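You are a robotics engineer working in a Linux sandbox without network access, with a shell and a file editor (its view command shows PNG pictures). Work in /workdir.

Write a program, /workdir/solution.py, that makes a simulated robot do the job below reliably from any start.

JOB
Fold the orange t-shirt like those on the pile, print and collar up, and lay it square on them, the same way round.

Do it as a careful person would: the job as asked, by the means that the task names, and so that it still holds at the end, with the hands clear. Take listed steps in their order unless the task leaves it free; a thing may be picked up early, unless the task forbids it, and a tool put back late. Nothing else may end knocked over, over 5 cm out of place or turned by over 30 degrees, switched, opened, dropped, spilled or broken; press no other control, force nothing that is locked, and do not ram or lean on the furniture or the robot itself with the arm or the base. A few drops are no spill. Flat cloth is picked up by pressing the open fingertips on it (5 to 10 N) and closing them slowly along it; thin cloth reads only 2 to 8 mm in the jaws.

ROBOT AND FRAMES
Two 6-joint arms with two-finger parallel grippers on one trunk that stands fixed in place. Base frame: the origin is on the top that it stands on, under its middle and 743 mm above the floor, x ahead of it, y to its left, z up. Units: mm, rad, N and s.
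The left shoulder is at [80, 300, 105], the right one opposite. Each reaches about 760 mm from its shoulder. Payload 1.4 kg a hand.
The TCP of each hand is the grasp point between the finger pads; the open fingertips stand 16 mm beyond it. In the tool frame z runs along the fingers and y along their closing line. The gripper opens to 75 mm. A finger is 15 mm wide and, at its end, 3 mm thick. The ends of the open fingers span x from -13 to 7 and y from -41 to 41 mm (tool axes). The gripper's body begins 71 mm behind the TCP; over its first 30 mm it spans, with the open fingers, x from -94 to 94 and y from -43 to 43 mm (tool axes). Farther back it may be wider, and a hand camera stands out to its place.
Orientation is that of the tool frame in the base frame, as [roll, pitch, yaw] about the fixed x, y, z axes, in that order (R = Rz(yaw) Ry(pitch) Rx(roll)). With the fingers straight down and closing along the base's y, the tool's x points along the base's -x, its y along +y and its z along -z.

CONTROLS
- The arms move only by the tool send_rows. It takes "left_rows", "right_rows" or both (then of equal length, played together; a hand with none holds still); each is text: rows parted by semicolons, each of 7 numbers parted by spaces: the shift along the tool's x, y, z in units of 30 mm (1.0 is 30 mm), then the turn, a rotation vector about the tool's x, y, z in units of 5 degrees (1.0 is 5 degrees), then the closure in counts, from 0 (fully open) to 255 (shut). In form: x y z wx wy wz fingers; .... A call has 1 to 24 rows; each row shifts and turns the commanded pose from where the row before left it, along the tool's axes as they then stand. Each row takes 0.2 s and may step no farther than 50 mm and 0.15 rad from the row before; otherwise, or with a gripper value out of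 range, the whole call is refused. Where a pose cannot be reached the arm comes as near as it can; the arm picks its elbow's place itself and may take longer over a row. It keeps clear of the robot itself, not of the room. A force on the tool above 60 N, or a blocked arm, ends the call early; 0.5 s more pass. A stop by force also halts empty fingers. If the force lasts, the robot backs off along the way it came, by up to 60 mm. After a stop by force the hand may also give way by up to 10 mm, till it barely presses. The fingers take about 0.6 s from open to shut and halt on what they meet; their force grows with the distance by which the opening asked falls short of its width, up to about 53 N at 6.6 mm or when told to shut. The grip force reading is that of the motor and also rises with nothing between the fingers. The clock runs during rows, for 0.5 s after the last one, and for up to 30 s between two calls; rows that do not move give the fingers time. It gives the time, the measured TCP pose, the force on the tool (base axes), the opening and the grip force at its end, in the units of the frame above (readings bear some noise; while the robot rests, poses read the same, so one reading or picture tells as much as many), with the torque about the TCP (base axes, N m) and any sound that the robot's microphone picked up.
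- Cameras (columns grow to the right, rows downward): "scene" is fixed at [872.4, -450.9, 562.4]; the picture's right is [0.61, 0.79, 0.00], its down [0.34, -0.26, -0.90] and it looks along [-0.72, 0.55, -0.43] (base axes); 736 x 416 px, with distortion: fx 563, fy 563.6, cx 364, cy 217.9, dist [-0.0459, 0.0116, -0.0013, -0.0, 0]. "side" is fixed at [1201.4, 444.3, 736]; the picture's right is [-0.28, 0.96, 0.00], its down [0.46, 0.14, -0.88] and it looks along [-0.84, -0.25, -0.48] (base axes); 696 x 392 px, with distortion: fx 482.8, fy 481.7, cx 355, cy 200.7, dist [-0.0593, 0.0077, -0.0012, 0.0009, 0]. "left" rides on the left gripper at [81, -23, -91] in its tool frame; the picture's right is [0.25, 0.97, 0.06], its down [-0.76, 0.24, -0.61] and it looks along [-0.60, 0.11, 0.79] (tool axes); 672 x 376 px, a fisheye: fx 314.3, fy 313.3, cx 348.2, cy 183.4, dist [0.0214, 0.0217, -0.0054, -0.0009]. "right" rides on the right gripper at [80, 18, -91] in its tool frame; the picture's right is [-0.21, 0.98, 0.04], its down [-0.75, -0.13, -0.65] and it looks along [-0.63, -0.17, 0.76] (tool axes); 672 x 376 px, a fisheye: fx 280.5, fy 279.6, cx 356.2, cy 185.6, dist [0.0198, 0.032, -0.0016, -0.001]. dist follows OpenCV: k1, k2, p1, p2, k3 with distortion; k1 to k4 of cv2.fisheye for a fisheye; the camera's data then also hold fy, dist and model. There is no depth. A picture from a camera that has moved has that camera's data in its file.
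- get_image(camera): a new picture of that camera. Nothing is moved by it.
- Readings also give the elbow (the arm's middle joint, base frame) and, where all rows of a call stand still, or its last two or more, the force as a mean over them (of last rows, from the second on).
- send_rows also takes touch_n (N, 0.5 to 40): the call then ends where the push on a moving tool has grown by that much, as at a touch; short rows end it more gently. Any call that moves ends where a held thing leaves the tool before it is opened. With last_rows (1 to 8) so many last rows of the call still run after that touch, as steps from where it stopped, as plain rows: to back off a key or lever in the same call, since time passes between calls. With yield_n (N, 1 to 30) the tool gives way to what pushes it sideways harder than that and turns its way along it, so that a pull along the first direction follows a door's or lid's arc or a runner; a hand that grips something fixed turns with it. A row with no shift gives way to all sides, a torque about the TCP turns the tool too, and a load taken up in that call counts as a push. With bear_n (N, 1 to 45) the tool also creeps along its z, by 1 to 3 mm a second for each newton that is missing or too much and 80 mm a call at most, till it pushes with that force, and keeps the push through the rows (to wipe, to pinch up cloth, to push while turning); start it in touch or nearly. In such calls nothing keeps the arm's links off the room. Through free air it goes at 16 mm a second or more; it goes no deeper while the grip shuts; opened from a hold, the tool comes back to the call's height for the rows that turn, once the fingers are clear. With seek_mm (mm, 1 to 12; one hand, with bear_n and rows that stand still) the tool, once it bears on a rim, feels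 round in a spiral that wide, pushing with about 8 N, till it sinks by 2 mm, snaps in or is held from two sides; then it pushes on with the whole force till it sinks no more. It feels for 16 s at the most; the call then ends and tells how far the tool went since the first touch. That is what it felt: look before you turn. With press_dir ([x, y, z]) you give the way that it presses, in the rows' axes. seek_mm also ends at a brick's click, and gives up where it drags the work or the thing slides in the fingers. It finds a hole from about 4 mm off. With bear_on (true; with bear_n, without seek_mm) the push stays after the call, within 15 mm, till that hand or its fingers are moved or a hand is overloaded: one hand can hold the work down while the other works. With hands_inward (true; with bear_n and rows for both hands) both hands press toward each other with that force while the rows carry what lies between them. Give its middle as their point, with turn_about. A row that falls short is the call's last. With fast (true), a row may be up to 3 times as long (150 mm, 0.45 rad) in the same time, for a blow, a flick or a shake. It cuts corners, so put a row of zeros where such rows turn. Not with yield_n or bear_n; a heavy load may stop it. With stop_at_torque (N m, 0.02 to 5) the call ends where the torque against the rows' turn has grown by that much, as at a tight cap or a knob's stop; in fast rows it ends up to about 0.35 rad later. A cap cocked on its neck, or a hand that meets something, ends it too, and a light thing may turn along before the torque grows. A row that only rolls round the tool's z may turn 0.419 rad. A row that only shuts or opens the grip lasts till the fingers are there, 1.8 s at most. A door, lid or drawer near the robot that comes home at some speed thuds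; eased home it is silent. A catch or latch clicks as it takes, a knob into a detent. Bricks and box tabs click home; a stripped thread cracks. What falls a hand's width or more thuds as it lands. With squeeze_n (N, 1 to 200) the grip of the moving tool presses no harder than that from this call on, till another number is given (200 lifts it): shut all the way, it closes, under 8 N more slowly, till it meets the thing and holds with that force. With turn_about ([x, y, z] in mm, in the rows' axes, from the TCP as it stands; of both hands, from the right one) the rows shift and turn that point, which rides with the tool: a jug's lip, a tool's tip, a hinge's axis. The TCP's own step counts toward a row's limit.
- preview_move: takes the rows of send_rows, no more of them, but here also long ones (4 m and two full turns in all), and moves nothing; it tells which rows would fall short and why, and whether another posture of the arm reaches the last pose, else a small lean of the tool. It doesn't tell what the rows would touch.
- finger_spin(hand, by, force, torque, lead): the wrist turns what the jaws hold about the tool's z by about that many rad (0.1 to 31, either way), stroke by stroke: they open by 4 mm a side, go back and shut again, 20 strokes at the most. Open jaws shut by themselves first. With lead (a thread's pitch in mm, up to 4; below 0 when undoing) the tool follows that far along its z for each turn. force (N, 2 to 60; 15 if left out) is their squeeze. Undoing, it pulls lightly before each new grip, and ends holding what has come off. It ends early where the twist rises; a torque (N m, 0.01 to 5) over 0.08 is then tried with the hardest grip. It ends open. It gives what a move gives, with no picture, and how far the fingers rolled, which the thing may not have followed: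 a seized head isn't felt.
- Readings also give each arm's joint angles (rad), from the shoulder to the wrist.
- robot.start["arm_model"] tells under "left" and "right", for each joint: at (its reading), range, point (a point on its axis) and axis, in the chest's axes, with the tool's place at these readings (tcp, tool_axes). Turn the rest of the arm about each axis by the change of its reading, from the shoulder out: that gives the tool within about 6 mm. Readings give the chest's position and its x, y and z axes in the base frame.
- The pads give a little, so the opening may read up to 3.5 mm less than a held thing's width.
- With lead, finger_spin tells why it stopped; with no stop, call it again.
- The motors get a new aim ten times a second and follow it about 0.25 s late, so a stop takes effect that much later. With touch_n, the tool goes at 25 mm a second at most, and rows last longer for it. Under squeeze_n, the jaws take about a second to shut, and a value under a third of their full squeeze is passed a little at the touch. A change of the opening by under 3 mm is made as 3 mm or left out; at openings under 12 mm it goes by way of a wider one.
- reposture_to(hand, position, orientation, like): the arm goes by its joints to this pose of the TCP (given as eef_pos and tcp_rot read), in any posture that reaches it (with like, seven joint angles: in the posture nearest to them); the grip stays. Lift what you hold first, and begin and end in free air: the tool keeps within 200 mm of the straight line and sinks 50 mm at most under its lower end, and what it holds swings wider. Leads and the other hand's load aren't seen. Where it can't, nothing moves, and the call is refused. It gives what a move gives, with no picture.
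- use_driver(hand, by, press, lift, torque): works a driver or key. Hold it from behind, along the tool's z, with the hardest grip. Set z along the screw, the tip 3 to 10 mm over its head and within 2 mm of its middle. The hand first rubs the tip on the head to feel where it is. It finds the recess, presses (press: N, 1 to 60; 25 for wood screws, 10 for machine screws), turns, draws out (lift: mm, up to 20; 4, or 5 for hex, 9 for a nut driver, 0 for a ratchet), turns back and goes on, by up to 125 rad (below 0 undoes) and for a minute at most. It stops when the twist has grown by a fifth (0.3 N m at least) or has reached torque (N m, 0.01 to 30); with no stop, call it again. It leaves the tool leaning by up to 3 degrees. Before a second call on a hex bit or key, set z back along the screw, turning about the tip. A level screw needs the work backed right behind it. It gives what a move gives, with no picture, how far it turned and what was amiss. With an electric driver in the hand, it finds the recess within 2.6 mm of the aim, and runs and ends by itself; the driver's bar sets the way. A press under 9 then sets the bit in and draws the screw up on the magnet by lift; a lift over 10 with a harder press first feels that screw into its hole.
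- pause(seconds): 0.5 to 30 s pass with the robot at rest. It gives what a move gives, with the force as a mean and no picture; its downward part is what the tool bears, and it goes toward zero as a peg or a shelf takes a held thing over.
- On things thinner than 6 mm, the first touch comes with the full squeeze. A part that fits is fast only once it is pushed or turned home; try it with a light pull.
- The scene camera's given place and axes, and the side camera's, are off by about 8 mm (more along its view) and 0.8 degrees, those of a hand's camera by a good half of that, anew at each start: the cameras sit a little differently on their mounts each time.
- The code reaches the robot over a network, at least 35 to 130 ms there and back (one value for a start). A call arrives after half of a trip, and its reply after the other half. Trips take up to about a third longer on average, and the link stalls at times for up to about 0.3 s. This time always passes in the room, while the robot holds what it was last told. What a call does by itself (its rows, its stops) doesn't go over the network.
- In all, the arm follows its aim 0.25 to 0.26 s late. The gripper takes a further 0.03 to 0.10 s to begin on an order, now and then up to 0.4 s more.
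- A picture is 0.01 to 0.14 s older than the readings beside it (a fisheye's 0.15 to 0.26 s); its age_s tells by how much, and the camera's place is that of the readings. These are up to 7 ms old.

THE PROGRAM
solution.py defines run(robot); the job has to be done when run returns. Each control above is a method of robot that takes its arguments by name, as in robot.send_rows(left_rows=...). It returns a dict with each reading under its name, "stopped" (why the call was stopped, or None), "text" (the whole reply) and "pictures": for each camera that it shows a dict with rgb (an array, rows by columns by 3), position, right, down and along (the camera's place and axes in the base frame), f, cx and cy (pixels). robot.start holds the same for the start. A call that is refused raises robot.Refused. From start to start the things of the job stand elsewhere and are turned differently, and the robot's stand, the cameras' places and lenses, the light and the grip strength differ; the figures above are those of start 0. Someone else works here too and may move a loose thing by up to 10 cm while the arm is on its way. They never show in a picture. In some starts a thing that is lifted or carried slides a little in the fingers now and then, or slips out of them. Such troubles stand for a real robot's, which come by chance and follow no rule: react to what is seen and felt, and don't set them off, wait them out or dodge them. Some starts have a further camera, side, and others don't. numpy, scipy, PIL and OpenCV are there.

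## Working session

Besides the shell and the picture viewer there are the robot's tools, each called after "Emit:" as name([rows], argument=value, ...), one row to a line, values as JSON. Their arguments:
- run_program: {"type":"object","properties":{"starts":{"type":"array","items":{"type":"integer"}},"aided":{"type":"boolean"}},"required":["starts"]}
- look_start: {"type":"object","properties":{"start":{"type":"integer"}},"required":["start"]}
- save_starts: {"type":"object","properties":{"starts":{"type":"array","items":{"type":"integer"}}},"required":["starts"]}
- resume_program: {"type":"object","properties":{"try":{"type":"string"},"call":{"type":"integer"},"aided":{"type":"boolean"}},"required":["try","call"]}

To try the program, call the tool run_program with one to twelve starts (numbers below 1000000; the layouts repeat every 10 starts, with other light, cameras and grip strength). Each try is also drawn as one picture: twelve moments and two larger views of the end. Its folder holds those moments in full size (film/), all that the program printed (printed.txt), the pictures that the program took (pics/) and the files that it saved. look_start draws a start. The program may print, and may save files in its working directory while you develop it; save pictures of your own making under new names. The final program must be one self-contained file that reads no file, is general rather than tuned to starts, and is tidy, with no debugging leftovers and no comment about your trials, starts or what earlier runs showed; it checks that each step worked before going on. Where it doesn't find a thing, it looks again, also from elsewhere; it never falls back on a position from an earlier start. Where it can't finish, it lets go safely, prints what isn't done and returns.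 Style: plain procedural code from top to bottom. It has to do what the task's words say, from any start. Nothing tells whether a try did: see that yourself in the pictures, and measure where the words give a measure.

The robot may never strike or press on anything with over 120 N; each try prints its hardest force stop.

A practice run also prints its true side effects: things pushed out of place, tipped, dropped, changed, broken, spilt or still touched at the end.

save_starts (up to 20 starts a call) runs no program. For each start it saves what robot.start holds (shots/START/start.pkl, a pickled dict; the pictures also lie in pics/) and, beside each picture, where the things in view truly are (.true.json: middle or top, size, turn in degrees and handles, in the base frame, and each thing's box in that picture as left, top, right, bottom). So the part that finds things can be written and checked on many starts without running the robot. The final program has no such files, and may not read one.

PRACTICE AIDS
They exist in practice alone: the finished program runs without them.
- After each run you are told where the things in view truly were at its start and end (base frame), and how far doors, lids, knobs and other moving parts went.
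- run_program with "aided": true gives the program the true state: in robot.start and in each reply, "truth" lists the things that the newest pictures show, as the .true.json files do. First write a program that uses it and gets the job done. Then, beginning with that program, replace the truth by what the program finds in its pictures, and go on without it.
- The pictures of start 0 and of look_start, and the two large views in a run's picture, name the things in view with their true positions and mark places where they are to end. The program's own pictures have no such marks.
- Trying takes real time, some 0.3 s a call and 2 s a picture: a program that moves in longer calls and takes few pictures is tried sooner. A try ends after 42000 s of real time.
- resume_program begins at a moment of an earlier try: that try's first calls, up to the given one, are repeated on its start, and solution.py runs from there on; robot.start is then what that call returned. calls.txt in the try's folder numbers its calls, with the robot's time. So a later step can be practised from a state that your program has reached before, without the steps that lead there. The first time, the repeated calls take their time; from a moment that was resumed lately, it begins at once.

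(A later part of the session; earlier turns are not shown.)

```bash
cd /workdir/dev && python res.py 087: 4 480 l; cat R.sh; ./R.sh 087 | cut -c1-200
```

```text
90 'steps': 1 skew 0.7 off [-9  0] top 46 w 7.0 fails 0 0 notes 1
91 'steps': 1 skew 0.0 off [-6  5] top 37 w 8.4 fails 0 0 notes 0
92 'steps': 1 skew 0.1 off [-14   3] top 32 w 8.8 fails 0 0 notes 0
83 'steps': 1 skew 0.1 off [-2  0] top 34 w 6.9 fails 0 0 notes 0
93 'steps': 1 skew 0.1 off [-5  3] top 34 w 8.1 fails 0 0 notes 0
94 'steps': 1 skew 0.7 off [-19  -5] top 37 w 6.6 fails 0 0 notes 0
95 'steps': 1 skew 0.0 off [-6  3] top 36 w 8.0 fails 0 0 notes 0
96 'steps': 1 skew 0.7 off [-1 -3] top 42 w 7.0 fails 0 0 notes 0
87 'steps': 1 skew 0.8 off [-9  2] top 34 w 4.0 fails 0 0 notes 0
97 'steps': 1 skew 0.7 off [-8 -3] top 42 w 7.3 fails 0 0 notes 0
98 'steps': 1 skew 0.1 off [-2  0] top 37 w 9.0 fails 0 0 notes 0
99 'steps': 1 skew 0.2 off [-13  -1] top 41 w 8.1 fails 0 0 notes 0
for r in "$@"; do for d in /workdir/runs/${r}_*; do echo "$(basename $d) $(grep -m1 ^variant $d/dbg.txt | sed "s/'//g;s/variant//;s/steps: 1, //;s/thick: 2, //")  w $(grep -A1 -E '== (scooped|above)' $d/dbg.txt | grep -o ' w .*' | tr -d '\nw') top $(grep -m1 '^ *scooped' $d/dbg.txt | sed 's/.*scooped \[(\[[^]]*\], //;s/).*//')"; grep -E 'TRUE|NOTE|Error|Not done' $d/dbg.txt | cut -c6-170; done; donebash: ./R.sh: Permission denied
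```

View /workdir/v/a.jpg

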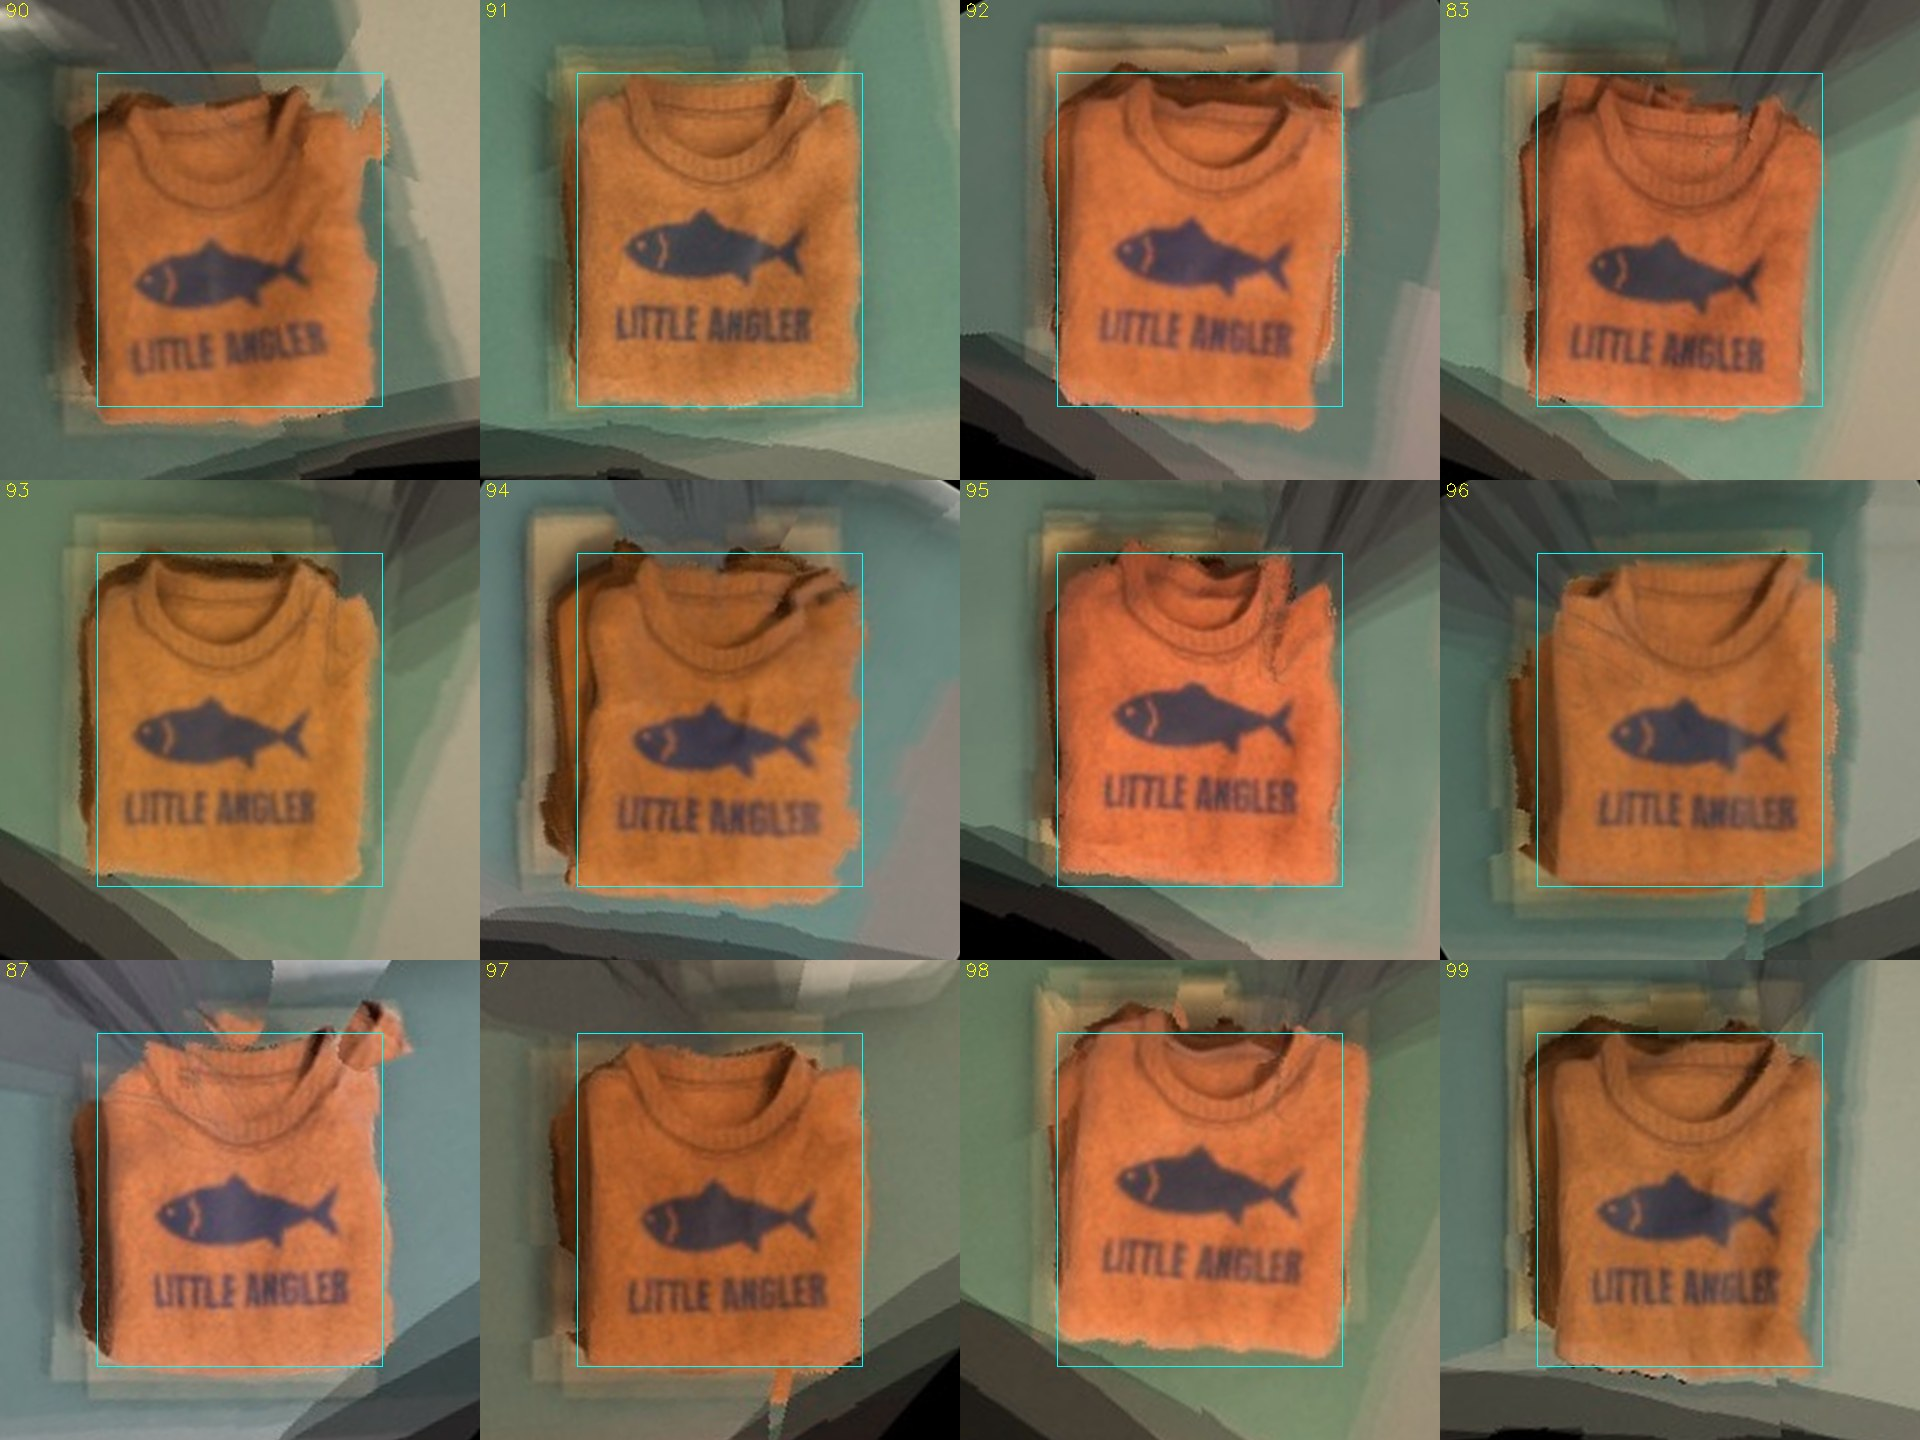

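```bash
cd /workdir/dev && bash R.sh 087 | cut -c1-200; python mk.py && wc /workdir/solution.py && cat ../src/a_arm.py ../src/b_cam.py
```

```text
087_start83  {steps: 1}  w   6.9  6.6 top 49.0
087_start87  {steps: 1}  w   4.0  3.8 top 39.0
087_start90  {steps: 1}  w   7.0  7.0 top 41.0
379 send_rows None ['left hand out of reach, approached as far as the arm can: row 4 (row 4: the arm would meet the other arm; short by 11.0 mm and 0.0 rad)']
087_start91  {steps: 1}  w   8.4  8.4 top 46.0
087_start92  {steps: 1}  w   8.8  8.6 top 37.0
087_start93  {steps: 1}  w   8.1  7.9 top 39.0
087_start94  {steps: 1}  w   6.6  6.2 top 46.0
087_start95  {steps: 1}  w   8.0  7.8 top 41.0
087_start96  {steps: 1}  w   7.0  6.6 top 51.0
087_start97  {steps: 1}  w   7.3  7.0 top 39.0
087_start98  {steps: 1}  w   9.0  8.6 top 44.0
087_start99  {steps: 1}  w   8.1  7.8 top 36.0
 1719 11841 88456 /workdir/solution.py
"""Folds the t-shirt that lies on the table and lays it on the pile of folded ones.

Lengths are in mm and angles in rad, in the base frame. The dict `rig` carries the robot and all that is known so far.
"""
import itertools
import re

import cv2
import numpy as np
from scipy import ndimage
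from scipy.optimize import least_squares
from scipy.spatial import ConvexHull
from scipy.spatial.transform import Rotation

HANDS = ("left", "right")
OTHER = {"left": "right", "right": "left"}
UP = np.array([0.0, 0.0, 1.0])

# The arms: each joint's place in the link before it, its axis, and the range that is used.
BASE = {"left": np.array([60.0, 300.0]), "right": np.array([60.0, -300.0])}
LINKS = np.array([[0, 0, 104.9], [20, 0, 0], [0, 0, 264], [-60.07, 0, 244.94], [0, 0, 74.1], [0, 0, 0]], float)
AXES = np.eye(3)[[2, 1, 1, 1, 0, 2]]
TCP = np.array([44.0, 0.0, 166.2])
TIP = np.array([-2.0, 0.0, 16.0])
Q_LOW = np.array([-2.3, -0.25, 0.45, -1.45, -1.35, -2.0])
Q_HIGH = np.array([2.3, 1.9, 2.85, 1.49, 1.35, 2.0])
STIFFNESS = np.array([80.0, 80.0, 80.0, 10.0, 10.0, 10.0]) * 1000
LINK_WEIGHTS = np.array([12.0, 9.0, 15.0])


class Unfinished(Exception):
    """The job cannot go on; the message tells why."""


# ---------------------------------------------------------------- geometry and kinematics

def unit(v):
    return np.asarray(v, float) / (np.linalg.norm(v) + 1e-12)


def heading(angle):
    return np.array([np.cos(angle), np.sin(angle)])


def left_of(v):
    return np.array([-v[1], v[0]])


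def angle_of(v):
    return np.arctan2(v[1], v[0])


def wrap(angle):
    return (angle + np.pi) % (2 * np.pi) - np.pi


def turn(rotvec):
    rotvec = np.asarray(rotvec, float)
    if rotvec.ndim == 1:
        return cv2.Rodrigues(rotvec)[0]
    return Rotation.from_rotvec(rotvec.reshape(-1, 3)).as_matrix().reshape(*rotvec.shape, 3)


def turn_of(R):
    return Rotation.from_matrix(R).as_rotvec()


def link_frames(hand, q, flaws=None):
    """Places and axes of the six links. flaws: a shift and a tilt for each joint, and the give of three under load."""
    if flaws is not None:
        q = q + np.r_[0, flaws[36:39] * gravity_load(hand, q), 0, 0]
    p, R = np.zeros_like(q[..., :3]) + [*BASE[hand], 0.0], np.eye(3)
    places, frames = [], []
    for j in range(6):
        p = p + R @ (LINKS[j] if flaws is None else LINKS[j] + flaws[6 * j:6 * j + 3])
        if flaws is not None:
            R = R @ turn(flaws[6 * j + 3:6 * j + 6])
        R = R @ turn(AXES[j] * q[..., j, None])
        places.append(p)
        frames.append(R)
    return np.array(places), np.array(frames)


def gravity_load(hand, q):
    """The rough torque (N m) of the arm's own weight on shoulder, elbow and wrist."""
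    places, frames = link_frames(hand, q)
    out = np.r_[places[1:4], [places[4] + 30 * frames[5][:, 2]]] @ frames[0][:, 0]
    middles = np.array([(out[0] + out[1]) / 2, (out[1] + out[2]) / 2, out[3]])
    return np.array([LINK_WEIGHTS[j:] @ (middles[j:] - out[j]) for j in range(3)]) / 1000


def forward(hand, q, flaws=None):
    """The TCP's place and the tool's axes."""
    places, frames = link_frames(hand, q, flaws)
    return places[5] + frames[5] @ TCP, frames[5]


def inverse(hand, tip, R):
    """Joint angles of the flawless arm for places of the fingertips and tool axes. Out of reach, they leave their ranges."""
    x, y, z = np.moveaxis(tip - R @ (TCP + TIP) - [*BASE[hand], LINKS[0, 2]], -1, 0)
    bearing = np.arctan2(y, x)
    local = turn(-UP * bearing[..., None]) @ R
    pitch = np.arctan2(local[..., 0, 2], local[..., 2, 2]) % (2 * np.pi)
    upper, fore = LINKS[2, 2], np.hypot(LINKS[3, 0], LINKS[3, 2])
    a, b = np.hypot(x, y) - LINKS[1, 0] - LINKS[4, 2] * np.sin(pitch), z - LINKS[4, 2] * np.cos(pitch)
    span = np.clip(np.hypot(a, b), 136.0, 513.3)
    bend = np.arccos((span ** 2 - upper ** 2 - fore ** 2) / (2 * upper * fore))
    shoulder = np.arctan2(a, b) - np.arctan2(fore * np.sin(bend), upper + fore * np.cos(bend))
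    elbow = bend - np.arctan2(LINKS[3, 0], LINKS[3, 2])
    return np.stack([bearing, shoulder, elbow + (span - np.hypot(a, b)) / 120, pitch - shoulder - elbow,
                     -np.arcsin(np.clip(local[..., 1, 2], -1, 1)), np.arctan2(local[..., 1, 0], local[..., 1, 1])], -1)


def overreach(q, margin=0.0):
    """By how much the joints leave their ranges."""
    return np.linalg.norm(q - np.clip(q, Q_LOW + margin, Q_HIGH - margin), axis=-1)


def nearest_possible(hand, tip, q):
    """Joint angles near these, but within their ranges, that put the fingertips about there."""
    for _ in range(5):
        outward = np.maximum(Q_LOW[2] - q[..., 2:3], 0) * [0, 0, 0, 1.35, 0, 0]
        q = inverse(hand, tip, forward(hand, np.clip(q, Q_LOW, Q_HIGH) - outward)[1])
    return np.clip(q, Q_LOW, Q_HIGH)


def tip_pose(rig, hand, q):
    """Where the fingertips and the tool's axes truly are at these motor angles."""
    p, R = forward(hand, q, rig["flaws"][hand])
    return p + R @ TIP, R


def joints_for(rig, hand, tip, R, guess=None, level=0.0):
    """Motor angles that truly put the fingertips there, with the tool as near to R as the arm allows.

    level weighs how strictly the slope of the closing line is kept.
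    """
    q = np.clip(inverse(hand, tip, R) if guess is None else guess, Q_LOW, Q_HIGH)
    for _ in range(25):
        places, frames = link_frames(hand, q, rig["flaws"][hand])
        here, axes = places[5] + frames[5] @ (TCP + TIP), np.einsum("jab,jb->ja", frames, AXES)
        miss = np.r_[tip - here, 15 * turn_of(R @ frames[5].T), level * (R[2, 1] - frames[5][2, 1])]
        slopes = np.c_[np.cross(axes, here - places), 15 * axes, level * np.cross(axes, frames[5][:, 1])[:, 2]].T
        step, free = np.zeros(6), np.ones(6, bool)
        while free.any():
            part = slopes[:, free]
            step[free] = np.linalg.solve(part.T @ part + 30 * np.eye(free.sum()), part.T @ (miss - slopes[:, ~free] @ step[~free]))
            beyond = np.maximum(Q_LOW - q - step, q + step - Q_HIGH) * free
            if beyond.max() <= 1e-9:
                break
            j = beyond.argmax()
            step[j], free[j] = np.clip(q[j] + step[j], Q_LOW[j], Q_HIGH[j]) - q[j], False
        q = q + step * min(1.0, 0.3 / (np.abs(step).max() + 1e-12))
        if np.abs(step).max() < 1e-3:
            break
    return q


# Balls that cover an arm, from its foot to the fingertips: link, place in it, radius.
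ARM_BALLS = np.array([[link, x, side * y, z, radius] for link, x, y, z, radius in (
    (0, 0, 0, -60, 45), (1, 0, 0, 0, 45), (1, 0, 0, 60, 42), (1, 0, 0, 120, 41), (1, -5, 0, 200, 50), (1, -5, 0, 264, 57),
    (2, -55, 0, 15, 70), (2, -60, 0, 80, 45), (2, -60, 0, 135, 37), (2, -58, 0, 195, 38),
    (2, -60, 0, 242, 48), (3, -5, 0, 18, 47), (3, -66, 0, 54, 32), (3, -70, 0, 85, 29), (3, -82, 19, 78, 14), (4, 0, 0, 0, 35),
    (5, 0, 0, 50, 38), (5, 133, 18, 57, 13), (5, -42, 39, 106, 13), (5, 37, 48, 108, 13), (5, -5, 32, 112, 21),
    (5, 25, 32, 145, 11), (5, 43, 29, 175, 8)) for side in ((1, -1) if y else (1,))], float)
UPPER_ARM, FROM_ELBOW, FROM_WRIST, WRIST_AND_PALM, HAND = slice(0, 4), slice(6, None), slice(10, None), slice(10, -4), slice(17, None)
MAST_BALLS = np.array([[0, 0, 28, 54]] + [[-0.2 * z, 0, z, 26 + 0.03 * z] for z in range(70, 700, 45)], float)
STAND_BALLS = np.r_[MAST_BALLS, [[60, y, 15, 45] for y in (-365, -235, 235, 365)]]


def arm_balls(hand, q):
    """Balls (x, y, z, radius) that cover the arm."""
    places, frames = link_frames(hand, q)
    links = ARM_BALLS[:, 0].astype(int)
    centres = np.moveaxis(places[links], 0, -2) + np.einsum("n...ab,nb->...na", frames[links], ARM_BALLS[:, 1:4])
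    return np.concatenate([centres, np.zeros_like(centres[..., :1]) + ARM_BALLS[:, 4:]], -1)


def gap(a, b):
    """The least distance between two sets of balls."""
    a, b = a[..., :, None, :], b[..., None, :, :]
    return (np.sqrt(sum((a[..., k] - b[..., k]) ** 2 for k in range(3))) - a[..., 3] - b[..., 3]).min((-1, -2))


def own_gap(balls):
    """The least gap of an arm to the robot's stand, and of its hand to its own upper arm."""
    return np.minimum(gap(balls[..., FROM_ELBOW, :], STAND_BALLS), gap(balls[..., HAND, :], balls[..., UPPER_ARM, :]))


def clearance(joints):
    """The least gap between any parts of the robot."""
    balls = [arm_balls(hand, q) for hand, q in joints.items()]
    return np.minimum(gap(*balls), np.minimum(*map(own_gap, balls)))


def read_joints(reply, hand):
    angles = reply[hand + "_joint angles"]
    sign = -1.0 if hand == "left" else 1.0
    return np.array([sign * angles[0], angles[1], angles[3], angles[4], sign * (angles[5] - np.pi / 2), sign * angles[6]])


def read_pose(reply, hand):
    return np.array(reply[hand + "_eef_pos"], float), Rotation.from_euler("xyz", reply[hand + "_tcp_rot"]).as_matrix()


# ---------------------------------------------------------------- cameras

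# The shut fingers in a hand camera's picture: along and across them from their tips, in focal lengths.
FINGER_SIDE = np.array([[-0.04, 0.03], [0.42, 0.34], [0.5, 0.36], [0.5, 0.5], [1.2, 0.5]])
SHUT_FINGERS = np.r_[FINGER_SIDE, FINGER_SIDE[::-1] * [1, -1]]


def project(view, points):
    """Pixels of points in the base frame; far outside the picture where the camera cannot see them."""
    lens = view["lens"]
    k = [float(c) for c in lens["dist"]]
    seen = (points - view["place"].astype(points.dtype)) @ view["axes"].astype(points.dtype)
    a, b, depth = seen[..., 0], seen[..., 1], seen[..., 2]
    if lens.get("model") == "fisheye":
        r = np.sqrt(a * a + b * b) + 1e-6
        angle = np.arctan2(r, depth)
        t = angle * angle
        scale = angle * (1 + t * (k[0] + t * (k[1] + t * (k[2] + t * k[3])))) / r
        x, y, valid = a * scale, b * scale, angle < 1.35
    else:
        a, b = a / np.maximum(depth, 1.0), b / np.maximum(depth, 1.0)
        t = np.minimum(a * a + b * b, 2.0)
        scale = 1 + t * (k[0] + t * (k[1] + t * k[4]))
        x = a * scale + 2 * k[2] * a * b + k[3] * (t + 2 * a * a)
        y = b * scale + k[2] * (t + 2 * b * b) + 2 * k[3] * a * b
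        valid = (depth > 1) & (t < 1.5)
    return np.where(valid, lens["f"] * x + lens["cx"], -99), np.where(valid, lens["fy"] * y + lens["cy"], -99)


def make_grid(centre, half, step):
    """A square of places on the table; its rows run along x and its columns along y."""
    ticks = np.arange(-half, half + step / 2, step)
    xy = np.stack(np.meshgrid(centre[0] + ticks, centre[1] + ticks, indexing="ij"), -1)
    return {"xy": xy.astype(np.float32), "step": step, "corner": xy[0, 0]}


def sample(grid, layer, xy, outside=0.0):
    cells = (np.asarray(xy, float) - grid["corner"]) / grid["step"]
    return ndimage.map_coordinates(np.asarray(layer, np.float32), cells.reshape(-1, 2).T, order=1, cval=outside).reshape(cells.shape[:-1])


def from_above(view, layer, grid, z):
    """A layer of the picture as it looks from above if all lies at the height z."""
    z = np.broadcast_to(np.asarray(z, np.float32), grid["xy"].shape[:2])
    u, v = project(view, np.dstack([grid["xy"], z]))
    return cv2.remap(view[layer], u.astype(np.float32), v.astype(np.float32), cv2.INTER_LINEAR)


def blur(layer, sigma):
    return cv2.GaussianBlur(np.asarray(layer, np.float32), (0, 0), sigma)


def disc(radius):
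    return cv2.getStructuringElement(cv2.MORPH_ELLIPSE, (2 * int(radius) + 1,) * 2)


def morph(mask, operation, radius):
    return cv2.morphologyEx(mask.astype(np.uint8), operation, disc(radius)) > 0


def tones(rgb):
    """How red, how yellow and how bright each pixel is."""
    soft = np.log(blur(rgb, 0.8) + 8)
    return soft[..., 0] - soft[..., 1], soft[..., 1] - soft[..., 2], soft[..., 1]


def hidden_part(view, joints):
    """The pixels that the robot itself may cover."""
    hidden = (view["rgb"].max(2) < 12).astype(np.uint8)
    balls = [MAST_BALLS] + [arm_balls(hand, q)[:FROM_WRIST.start if hand == view["camera"] else None] for hand, q in joints.items()]
    for ball in np.vstack(balls):
        ray = unit(ball[:3] - view["place"])
        across = unit(np.cross(ray, view["axes"][:, 1]))
        rim = ball[:3] + (max(ball[3], 25) + 12) * heading(np.arange(12) * np.pi / 6).T @ [across, np.cross(ray, across)]
        pixels = np.column_stack(project(view, rim))
        pixels = pixels[pixels[:, 0] != -99]
        if len(pixels) > 2:
            cv2.fillConvexPoly(hidden, cv2.convexHull(pixels.astype(np.int32)), 1)
    if view["camera"] in HANDS:
        p, R = forward(view["camera"], joints[view["camera"]])
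        given = {"lens": view["lens"], "place": view["given"][0], "axes": view["given"][1]}
        tips, root = np.column_stack(project(given, p + np.array([TIP, [0, 0, -70]]) @ R.T))
        along = unit(root - tips) * view["lens"]["f"]
        cv2.fillPoly(hidden, [(tips + SHUT_FINGERS @ [along, left_of(along)]).astype(np.int32)], 1)
    return morph(hidden, cv2.MORPH_DILATE, 4)


def make_view(rig, camera, picture):
    """A picture with its camera's pose and its layers: orange cloth, what is seen not to be cloth, and the cloth's weave."""
    rgb = np.asarray(picture["rgb"])
    lens = {"fy": picture["f"], "dist": np.zeros(5), **{k: picture[k] for k in ("f", "fy", "cx", "cy", "dist", "model") if k in picture}}
    place, axes = np.array(picture["position"], float), np.column_stack([picture["right"], picture["down"], picture["along"]])
    view = {"camera": camera, "lens": lens, "rgb": rgb, "given": (place, axes), "play": np.zeros(6)}
    joints = {hand: read_joints(rig["reply"], hand) for hand in HANDS}
    if camera in HANDS:
        p, R = read_pose(rig["reply"], camera)
        rig["mount"].setdefault(camera, (R.T @ (place - p), R.T @ axes))
        view["joints"] = joints[camera]
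    place_view(rig, view)
    redness, yellowness, _ = tones(rgb)
    orange = morph((redness > 0.34) & (yellowness > 0.18), cv2.MORPH_ERODE, 3)
    if orange.sum() > rig["orange"].get(camera, (0, 300))[1]:
        rig["orange"][camera] = np.percentile(redness[orange], 60), orange.sum()
    view["orange"] = typical = rig["orange"].get(camera, (0.55, 0))[0]
    cloth = morph((redness > typical - 0.15) & (yellowness > 0.1), cv2.MORPH_OPEN, 1)
    cloth |= morph(cloth, cv2.MORPH_DILATE, 1) & (redness > typical - 0.33)
    hidden = hidden_part(view, joints)
    whole = cloth | ndimage.binary_fill_holes(morph(cloth, cv2.MORPH_CLOSE, 3)) & ~hidden
    inner = morph(whole, cv2.MORPH_ERODE, 1).astype(np.float32)
    shade = np.log(rgb[..., 0] + 20.0 + rgb[..., 1]).astype(np.float32)
    view["weave"] = (shade - blur(shade * inner, 4) / (blur(inner, 4) + 1e-6)) * inner
    view["cloth"], view["bare"] = whole.astype(np.float32), (~whole & ~hidden).astype(np.float32)
    return view


def take_view(rig, camera):
    return make_view(rig, camera, rig["robot"].get_image(camera=camera)["pictures"][camera])


def camera_pose(rig, hand, q):
    flaws = rig["flaws"][hand]
    p, R = forward(hand, q, flaws)
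    place, axes = rig["mount"][hand]
    return p + R @ (place + flaws[39:42]), R @ turn(flaws[42:45]) @ axes


def place_view(rig, view):
    """Sets the view's pose from all that is known of the flaws of its arm or mount."""
    if view["camera"] in HANDS:
        view["place"], view["axes"] = camera_pose(rig, view["camera"], view["joints"] + view["play"])
    else:
        flaws = rig["flaws"][view["camera"]]
        view["place"], view["axes"] = view["given"][0] + flaws[:3], turn(flaws[3:]) @ view["given"][1]


# ---------------------------------------------------------------- calibration on the cloth's weave

ARM_SPREAD = np.r_[np.c_[np.array([3.0, 1, 1, 1, 1, 0.7])[:, None] * np.ones(3),
                         np.radians(0.25 + AXES * np.array([0.6, 0.8, 0.8, 2.2, 2.2, 2.7])[:, None])].ravel(),
                   np.radians([0.15, 0.25, 0.7]), [3.5] * 3, np.radians([0.4] * 3)]
MOUNT_SPREAD = np.r_[[6.0] * 3, np.radians([0.5] * 3)]
PLAY_SPREAD = np.radians([0.25, 0.15, 0.15, 0.25, 0.25, 0.35])
CLOTH_TOP = 7.0


def weave_marks(rig, view, grid, height):
    """Marks in the weave: their places on the grid, descriptors, and rays in the camera's axes."""
    z = rig["table"] + height
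    picture = np.clip(128 + 1000 * from_above(view, "weave", grid, z), 0, 255).astype(np.uint8)
    mask = morph(from_above(view, "cloth", grid, z) > 0.5, cv2.MORPH_ERODE, 2).astype(np.uint8)
    keys, descriptors = cv2.SIFT_create(nfeatures=2000, contrastThreshold=0.012).detectAndCompute(picture, mask)
    xy = grid["corner"] + grid["step"] * np.array([k.pt[::-1] for k in keys]).reshape(-1, 2)
    rays = (np.c_[xy, np.full(len(xy), z)] - view["place"]) @ view["axes"]
    return {"view": view, "xy": xy, "descriptors": descriptors, "rays": rays / np.linalg.norm(rays, axis=1, keepdims=True)}


def tie(a, b, height, spread, reach):
    """The marks that two views share, if any. They lie `height` over the table, give or take `spread`."""
    if min(len(a["xy"]), len(b["xy"])) < 12:
        return []
    pairs = cv2.BFMatcher().knnMatch(a["descriptors"], b["descriptors"], 2)
    pairs = np.array([(m.queryIdx, m.trainIdx) for m, n in pairs if m.distance < 0.78 * n.distance], int).reshape(-1, 2)
    pairs = pairs[np.linalg.norm(a["xy"][pairs[:, 0]] - b["xy"][pairs[:, 1]], axis=1) < reach]
    if len(pairs) < 12:
        return []
    agree = cv2.findHomography(a["xy"][pairs[:, 0]], b["xy"][pairs[:, 1]], cv2.RANSAC, 1.5 + spread / 8)[1]
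    pairs = pairs[agree[:, 0] > 0]
    if len(pairs) < 12:
        return []
    pairs = pairs[np.random.default_rng(0).permutation(len(pairs))[:40]]
    return [{"views": (a["view"], b["view"]), "rays": (a["rays"][pairs[:, 0]], b["rays"][pairs[:, 1]]), "height": height, "spread": spread}]


def twists(point, axes):
    """Motions (shift at the origin, turn) for unit shifts along three axes and unit turns about them at a point."""
    return np.r_[np.c_[axes.T, np.zeros((3, 3))], np.c_[np.cross(point, axes.T), axes.T]]


def view_twists(rig, view):
    """How the camera moves with each flaw, and for a hand's camera with the play of each joint."""
    if view["camera"] not in HANDS:
        return twists(view["place"], np.eye(3))
    places, frames = link_frames(view["camera"], view["joints"], rig["flaws"][view["camera"]])
    axes = np.einsum("jab,jb->ja", frames, AXES)
    joints = np.c_[np.cross(places, axes), axes]
    links = [twists(p, R) for p, R in zip(places, [np.eye(3), *frames[:5]])]
    return np.vstack([*links, joints[1:4] * gravity_load(view["camera"], view["joints"])[:, None], twists(view["place"], frames[5]), joints])


def tie_terms(rig, link):
    """A tie's misses in units of their noise, and their slopes by the motion of both cameras and by the table's height."""
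    z = rig["table"] + link["height"]
    heights = sum(view["place"][2] - z for view in link["views"])
    miss, parallax, noise, slopes, rises = 0, 0, 0, [], []
    for sign, view, rays in zip((1, -1), link["views"], link["rays"]):
        d = rays @ view["axes"].T
        far = (z - view["place"][2]) / d[:, 2]
        hits = view["place"] + d * far[:, None]
        slant = d[:, :2] / d[:, 2:]
        motion = np.concatenate([np.broadcast_to(np.eye(3), (len(d), 3, 3)), np.cross(hits[:, None], np.eye(3))], 2)
        slopes.append(sign * (motion[:, :2] - slant[:, :, None] * motion[:, 2:]))
        rises.append([0, 0, 1, view["place"][1], -view["place"][0], 0])
        miss, parallax = miss + sign * hits[:, :2], parallax + sign * slant
        noise = noise + (0.55 * far / view["lens"]["f"]) ** 2 / np.abs(d[:, 2])
    slopes = np.concatenate([*slopes, parallax[:, :, None]], 2) - miss[:, :, None] * np.r_[rises[0], rises[1], -2] / heights
    along = parallax / (np.linalg.norm(parallax, axis=1, keepdims=True) + 1e-9)
    loose = 1 - np.sqrt(noise / (noise + link["spread"] ** 2 * (parallax ** 2).sum(1)))
    whiten = (np.eye(2) - loose[:, None, None] * along[:, :, None] * along[:, None]) / np.sqrt(noise)[:, None, None]
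    return (whiten @ miss[:, :, None])[:, :, 0], whiten @ slopes


def calibrate(rig, ties, play_only=False):
    """Finds the play of the joints, the flaws of arms and camera mounts, and the table's height, at which all ties agree."""
    views = list({id(v): v for link in ties for v in link["views"]}.values())
    table = np.array([rig["table"]])
    unknowns = [(table, np.array([8.0]))] + [(f, ARM_SPREAD if c in HANDS else MOUNT_SPREAD) for c, f in rig["flaws"].items()]
    unknowns += [(v["play"], PLAY_SPREAD) for v in views if v["camera"] in HANDS]
    ends = np.cumsum([len(values) for values, _ in unknowns])
    slots = {id(values): np.arange(end - len(values), end) for (values, _), end in zip(unknowns, ends)}
    spread = np.concatenate([s for _, s in unknowns])
    free = np.arange(len(spread)) >= (ends[len(rig["flaws"])] if play_only else 0)
    for _ in range(6):
        normal, pull = np.diag(spread ** -2.0), np.concatenate([values for values, _ in unknowns]) / spread ** 2
        motion = {id(v): view_twists(rig, v) for v in views}
        for link in ties:
            miss, slopes = tie_terms(rig, link)
            size = (miss ** 2).sum(1)
            link["miss"] = np.sqrt(np.median(size))
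            weight = (1 + size / max(3.0, 2 * link["miss"] ** 2))[:, None] ** -0.5
            miss, slopes = (miss * weight).ravel(), (slopes * weight[:, :, None]).reshape(-1, 13)
            spreadout = np.zeros((13, len(spread)))
            spreadout[12, 0] = 1
            for first, v in zip((0, 6), link["views"]):
                columns = np.r_[slots[id(rig["flaws"][v["camera"]])], slots.get(id(v["play"]), [])].astype(int)
                spreadout[first:first + 6, columns] = motion[id(v)].T
            used = np.flatnonzero(spreadout.any(0))
            part = spreadout[:, used]
            normal[np.ix_(used, used)] += part.T @ (slopes.T @ slopes) @ part
            pull[used] += part.T @ (slopes.T @ miss)
        step = np.zeros(len(spread))
        step[free] = -spread[free] * np.linalg.solve((normal * np.outer(spread, spread))[np.ix_(free, free)], (pull * spread)[free])
        for values, _ in unknowns:
            values += step[slots[id(values)]]
        rig["table"] = float(table[0])
        for view in views:
            place_view(rig, view)


# ---------------------------------------------------------------- maps of the cloth

def cloth_map(rig, views, centre, half, about):
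    """Outline, height over the table and colour of cloth that is about so high, from views that see it from different places."""
    grid = make_grid(centre, half, 1.5)
    levels = np.arange(max(about - 50, 0.0), about + 42, 2.5)
    window = lambda layer: cv2.blur(layer, (7, 7))
    scores = []
    for level in levels:
        layers = [[from_above(v, name, grid, rig["table"] + level) for name in ("weave", "cloth", "bare")] for v in views]
        weaves = [w - window(w) for w, _, _ in layers]
        weaves = [w / np.sqrt(window(w * w) + 2e-5) for w in weaves]
        cloths = [c for _, c, _ in layers]
        pairs = list(itertools.combinations(range(len(views)), 2))
        alike = sum(weaves[i] * weaves[j] * cloths[i] * cloths[j] for i, j in pairs)
        seen = sum(cloths[i] * cloths[j] for i, j in pairs)
        bare = np.mean([b for _, _, b in layers], 0)
        scores.append(blur(alike, 3) / (blur(seen, 3) + 0.15) - bare - (seen < 0.5))
    scores = np.array(scores)
    weights = np.exp(12 * (scores - scores.max(0)))
    weights *= np.abs(np.arange(len(levels))[:, None, None] - scores.argmax(0)) <= 1
    height = ((weights * levels[:, None, None]).sum(0) / weights.sum(0)).astype(np.float32)
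    sure = morph((scores.max(0) > 0.3) & (np.abs(height - ndimage.median_filter(height, 7)) < 4), cv2.MORPH_OPEN, 2)
    if sure.any():
        height = height[tuple(ndimage.distance_transform_edt(~sure, return_distances=False, return_indices=True))]
    rim = rig["table"] + blur(np.maximum(0.6 * height, height - 12), 5)
    cloth = sum(from_above(v, "cloth", grid, rim) for v in views)
    bare = sum(from_above(v, "bare", grid, rim) for v in views)
    shown = [from_above(v, "cloth", grid, rig["table"] + height)[..., None] + 1e-3 for v in views]
    rgb = sum(from_above(v, "rgb", grid, rig["table"] + height) * w for v, w in zip(views, shown)) / sum(shown)
    return {"grid": grid, "cloth": cloth > 0.5 + 1.5 * bare, "height": height, "sure": sure, "rgb": rgb}
```

```bash
cd /workdir/dev && cat ../src/c_move.py
```

```text
# ---------------------------------------------------------------- moving the arms

PARKED = np.array([0.0, 0.0, 1.65, 1.35, 0.0, 0.0])
TRAVEL_HEIGHT = 115.0


def settle(rig, hand):
    """Makes the arm's command agree with where it stands, so that rows start from a known pose."""
    reply = rig["reply"]
    rig["joints"][hand] = read_joints(reply, hand)
    rig["unsettled"].discard(hand)
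    try:
        rig["reply"] = rig["robot"].reposture_to(hand=hand, position=list(reply[hand + "_eef_pos"]), orientation=list(reply[hand + "_tcp_rot"]))
    except rig["robot"].Refused:
        print("The %s arm goes on from its readings." % hand)


def rows_text(hand, q, way):
    """Rows that lead the tool from the motor angles q through the (motor angles, opening) entries of a way."""
    p, R = forward(hand, q)
    rows = []
    for q, opening in way:
        p1, R1 = forward(hand, q)
        step = [*(R.T @ (p1 - p) / 30), *(np.degrees(turn_of(R.T @ R1)) / 5)]
        rows.append(" ".join("%.5f" % v for v in step) + " %d" % round(np.clip(255 * (1 - opening / 75), 0, 255)))
        p, R = p1, R1
    return ";".join(rows)


def stride(hand, a, b):
    """The length of the move from the motor angles a to b, in full rows, by its quickest part."""
    poses = [forward(hand, a + t * (b - a)) for t in np.linspace(0, 1, 7)]
    return 6 * max(max(np.linalg.norm(p1 - p) / 50, np.linalg.norm(turn_of(R.T @ R1)) / 0.15) for (p, R), (p1, R1) in zip(poses, poses[1:]))


def follow(rig, ways, pace=0.9):
    """Plays ways of equal length on one or both hands. Tells whether they ran to their end."""
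    for hand in [hand for hand in ways if hand in rig["unsettled"] and rig["reply"][hand + "_eef_pos"][2] > 70]:
        settle(rig, hand)
    fine = {hand: [(rig["joints"][hand], rig["opening"][hand])] for hand in ways}
    for entries in zip(*ways.values()):
        count = int(max(stride(hand, fine[hand][-1][0], q) for hand, (q, _) in zip(ways, entries)) / pace) + 1
        for hand, (q, opening) in zip(ways, entries):
            last = fine[hand][-1][0]
            fine[hand] += [(last + (q - last) * (k + 1) / count, opening) for k in range(count)]
    for first in range(1, len(next(iter(fine.values()))), 24):
        parts = {hand: way[first:first + 24] for hand, way in fine.items()}
        rows = {hand + "_rows": rows_text(hand, rig["joints"][hand], part) for hand, part in parts.items()}
        rig["reply"] = reply = rig["robot"].send_rows(**rows, **({"fast": True} if pace > 1 else {}))
        short = dict(re.findall(r"(left|right) hand out of reach[^:]*: row (\d+)", reply["text"]))
        for hand, part in parts.items():
            rig["joints"][hand], rig["opening"][hand] = part[min([len(part), *map(int, short.values())]) - 1]
            if reply["stopped"] or hand in short:
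                rig["joints"][hand] = read_joints(reply, hand)
        if reply["stopped"] or short:
            rig["unsettled"].update(ways)
            return False
    return True


def within_reach(rig, ways):
    """Whether the robot would let the arms take these motor angles, one after the other."""
    rows = {}
    for hand, way in ways.items():
        q = rig["joints"][hand]
        rows[hand + "_rows"] = rows_text(hand, q, [(q, 40.0) for q in [*np.linspace(q, way[0], 9)[1:-1], *way]])
    try:
        text = rig["robot"].preview_move(**rows)["text"]
    except rig["robot"].Refused:
        return True
    return all(int(row) < 8 for listed in re.findall(r"fall short: row ([\d, ]+)", text) for row in listed.split(","))


def narrowness(joints, ways):
    """A cost for ways that lead from these motor angles close by other parts of the robot."""
    passed = dict(joints)
    for hand, way in ways.items():
        stops = [joints[hand]] + [q for q, _ in way]
        passed[hand] = np.vstack([np.linspace(a, b, 8)[1:] for a, b in zip(stops, stops[1:])])
    return ((np.minimum(clearance(passed) - 35, 0) / 15) ** 4).sum()


def lifted_way(rig, hand, start, goal, opening):
    """A way between motor angles on which the fingertips stay over what stands on the table."""
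    ends = [tip_pose(rig, hand, q)[0] for q in (start, goal)]
    way = []
    for t in (0.12, 0.35, 0.65, 0.9):
        q = start + t * (goal - start)
        tip, R = tip_pose(rig, hand, q)
        floor = min([rig["table"] + TRAVEL_HEIGHT] + [end[2] + np.linalg.norm((tip - end)[:2]) for end in ends])
        way.append((q if tip[2] >= floor else joints_for(rig, hand, np.r_[tip[:2], floor], R, q), opening))
    return way + [(goal, opening)]


def routes(rig, goals, openings):
    """Ways to the goals for both hands together, in turn, or by way of parking: their costs, and the ways of each stage."""
    singles = [{hand: q} for hand, q in goals.items()]
    parking = [{hand: parked(rig, hand)} for hand in HANDS]
    rolling = [{hand: np.r_[parked(rig, hand)[:5], q[5]] for hand, q in goals.items()}]
    for before, after in itertools.product(([], parking + rolling, parking[::-1] + rolling), ([goals], singles, singles[::-1])):
        joints, cost, stages = dict(rig["joints"]), 0.0, []
        for stage in before + after:
            stages.append({hand: lifted_way(rig, hand, joints[hand], q, openings.get(hand, 0.0)) for hand, q in stage.items()})
            cost += 2 + narrowness(joints, stages[-1])
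            joints.update(stage)
        yield cost, stages
        if cost < 2 * len(stages) + 2:
            return


def travel(rig, goals, openings=None):
    """Moves empty hands through free air. Where the robot stops them, they draw back and try another way. Tells whether they arrive."""
    for attempt in range(3):
        choices = sorted(routes(rig, goals, openings or {}), key=lambda route: route[0] - 3 * attempt * len(route[1]))
        if all(follow(rig, ways, pace=2.0) for ways in choices[0][1]):
            return True
        step_apart(rig)
    return False


def apart(joints):
    """Motor angles near the given ones, with the hands no lower, at which the arms stand clearer of each other and of the mast."""
    nudges = np.array([[bearing, *lift, 0, 0, 0] for bearing in (0, -0.18, 0.18) for lift in ((0, 0), (-0.12, -0.03), (0, -0.2))])
    steps = dict(zip(HANDS, np.broadcast_arrays(nudges[:, None], nudges[None])))
    half, whole = ({hand: np.clip(q + share * steps[hand].reshape(-1, 6), Q_LOW, Q_HIGH) for hand, q in joints.items()} for share in (0.4, 1))
    effort = sum(np.abs(step).sum(-1).ravel() for step in steps.values())
    best = (np.minimum(clearance(half), 45) + np.minimum(clearance(whole), 55) - 15 * effort).argmax()
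    return {hand: q[best] for hand, q in whole.items()}


def step_apart(rig):
    return follow(rig, {hand: [(q, rig["opening"][hand])] for hand, q in apart(rig["joints"]).items()})


def room_gap(rig, balls):
    """How far the balls stay inside the part of the room that is known to be free of walls."""
    return -(balls[..., :2] @ rig["room"][:, :2].T + rig["room"][:, 2] + balls[..., 3:]).max((-1, -2))


def rolling_gap(rig, hand, q):
    """The same for the arm and all that its camera sweeps when the hand rolls."""
    balls = arm_balls(hand, q)
    return room_gap(rig, np.r_[balls, [[*balls[HAND.start, :3], 140]]])


def parked(rig, hand):
    """The arm drawn in, and turned away from a wall if there may be one."""
    for bearing in np.linspace(0, -0.5 * np.sign(BASE[hand][1]), 11):
        q = np.r_[bearing, PARKED[1:5], rig["joints"][hand][5]]
        if rolling_gap(rig, hand, q) > 0:
            break
    return q


def view_joints(rig, hand, target, eye, roll):
    """Motor angles that bring the hand's camera near the place `eye`, with the target in the part that the fingers leave free."""
    others = np.r_[MAST_BALLS, arm_balls(OTHER[hand], parked(rig, OTHER[hand]))]

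    def misses(q):
        place, axes = camera_pose(rig, hand, q)
        ray = unit(axes.T @ (target - place))
        balls = arm_balls(hand, q)
        room = min(gap(balls, others) - 40, gap(balls[HAND], balls[UPPER_ARM]) - 30, rolling_gap(rig, hand, q),
                   (balls[HAND, 2] - balls[HAND, 3]).min() - TRAVEL_HEIGHT)
        return np.r_[(place - eye) / [200, 200, 70], 2 * ray[0], 4 * (ray[1] + 0.28), 2 * (q[5] - roll), min(room, 0) / 5]

    low = np.maximum(Q_LOW + 0.05, [-9, 0, 0.6, -9, -9, -9])
    guess = np.clip([angle_of(eye[:2] - BASE[hand]) / 2, 0.3, 1.2, 1.3, 0, roll], low + 0.01, Q_HIGH - 0.06)
    return least_squares(misses, guess, bounds=(low, Q_HIGH - 0.03), max_nfev=25, ftol=1e-3).x


def look(rig, hand, target, eye, roll):
    """A view of the target by this hand's camera, with the other arm parked."""
    goals = {hand: view_joints(rig, hand, np.asarray(target, float), np.asarray(eye, float), roll), OTHER[hand]: parked(rig, OTHER[hand])}
    if not travel(rig, goals):
        raise Unfinished("the %s arm is blocked" % hand)
    rig["reply"] = rig["robot"].pause(seconds=0.5)
    return take_view(rig, hand)


def make_rig(robot):
    reply = robot.start
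    fixed = {camera: np.array(picture["position"][:2]) for camera, picture in reply.get("pictures", {}).items() if camera not in HANDS}
    joints = {hand: read_joints(reply, hand) for hand in HANDS}
    return {"robot": robot, "reply": reply, "first": dict(joints), "joints": joints, "unsettled": set(HANDS), "fixed": fixed,
            "opening": {hand: reply[hand + "_gripper_width"] for hand in HANDS}, "mount": {}, "orange": {}, "table": -5.0, "failed": [], "slack": 14.0, "alarms": 0,
            "flaws": {**{hand: np.zeros(45) for hand in HANDS}, **{camera: np.zeros(6) for camera in fixed}}}
```

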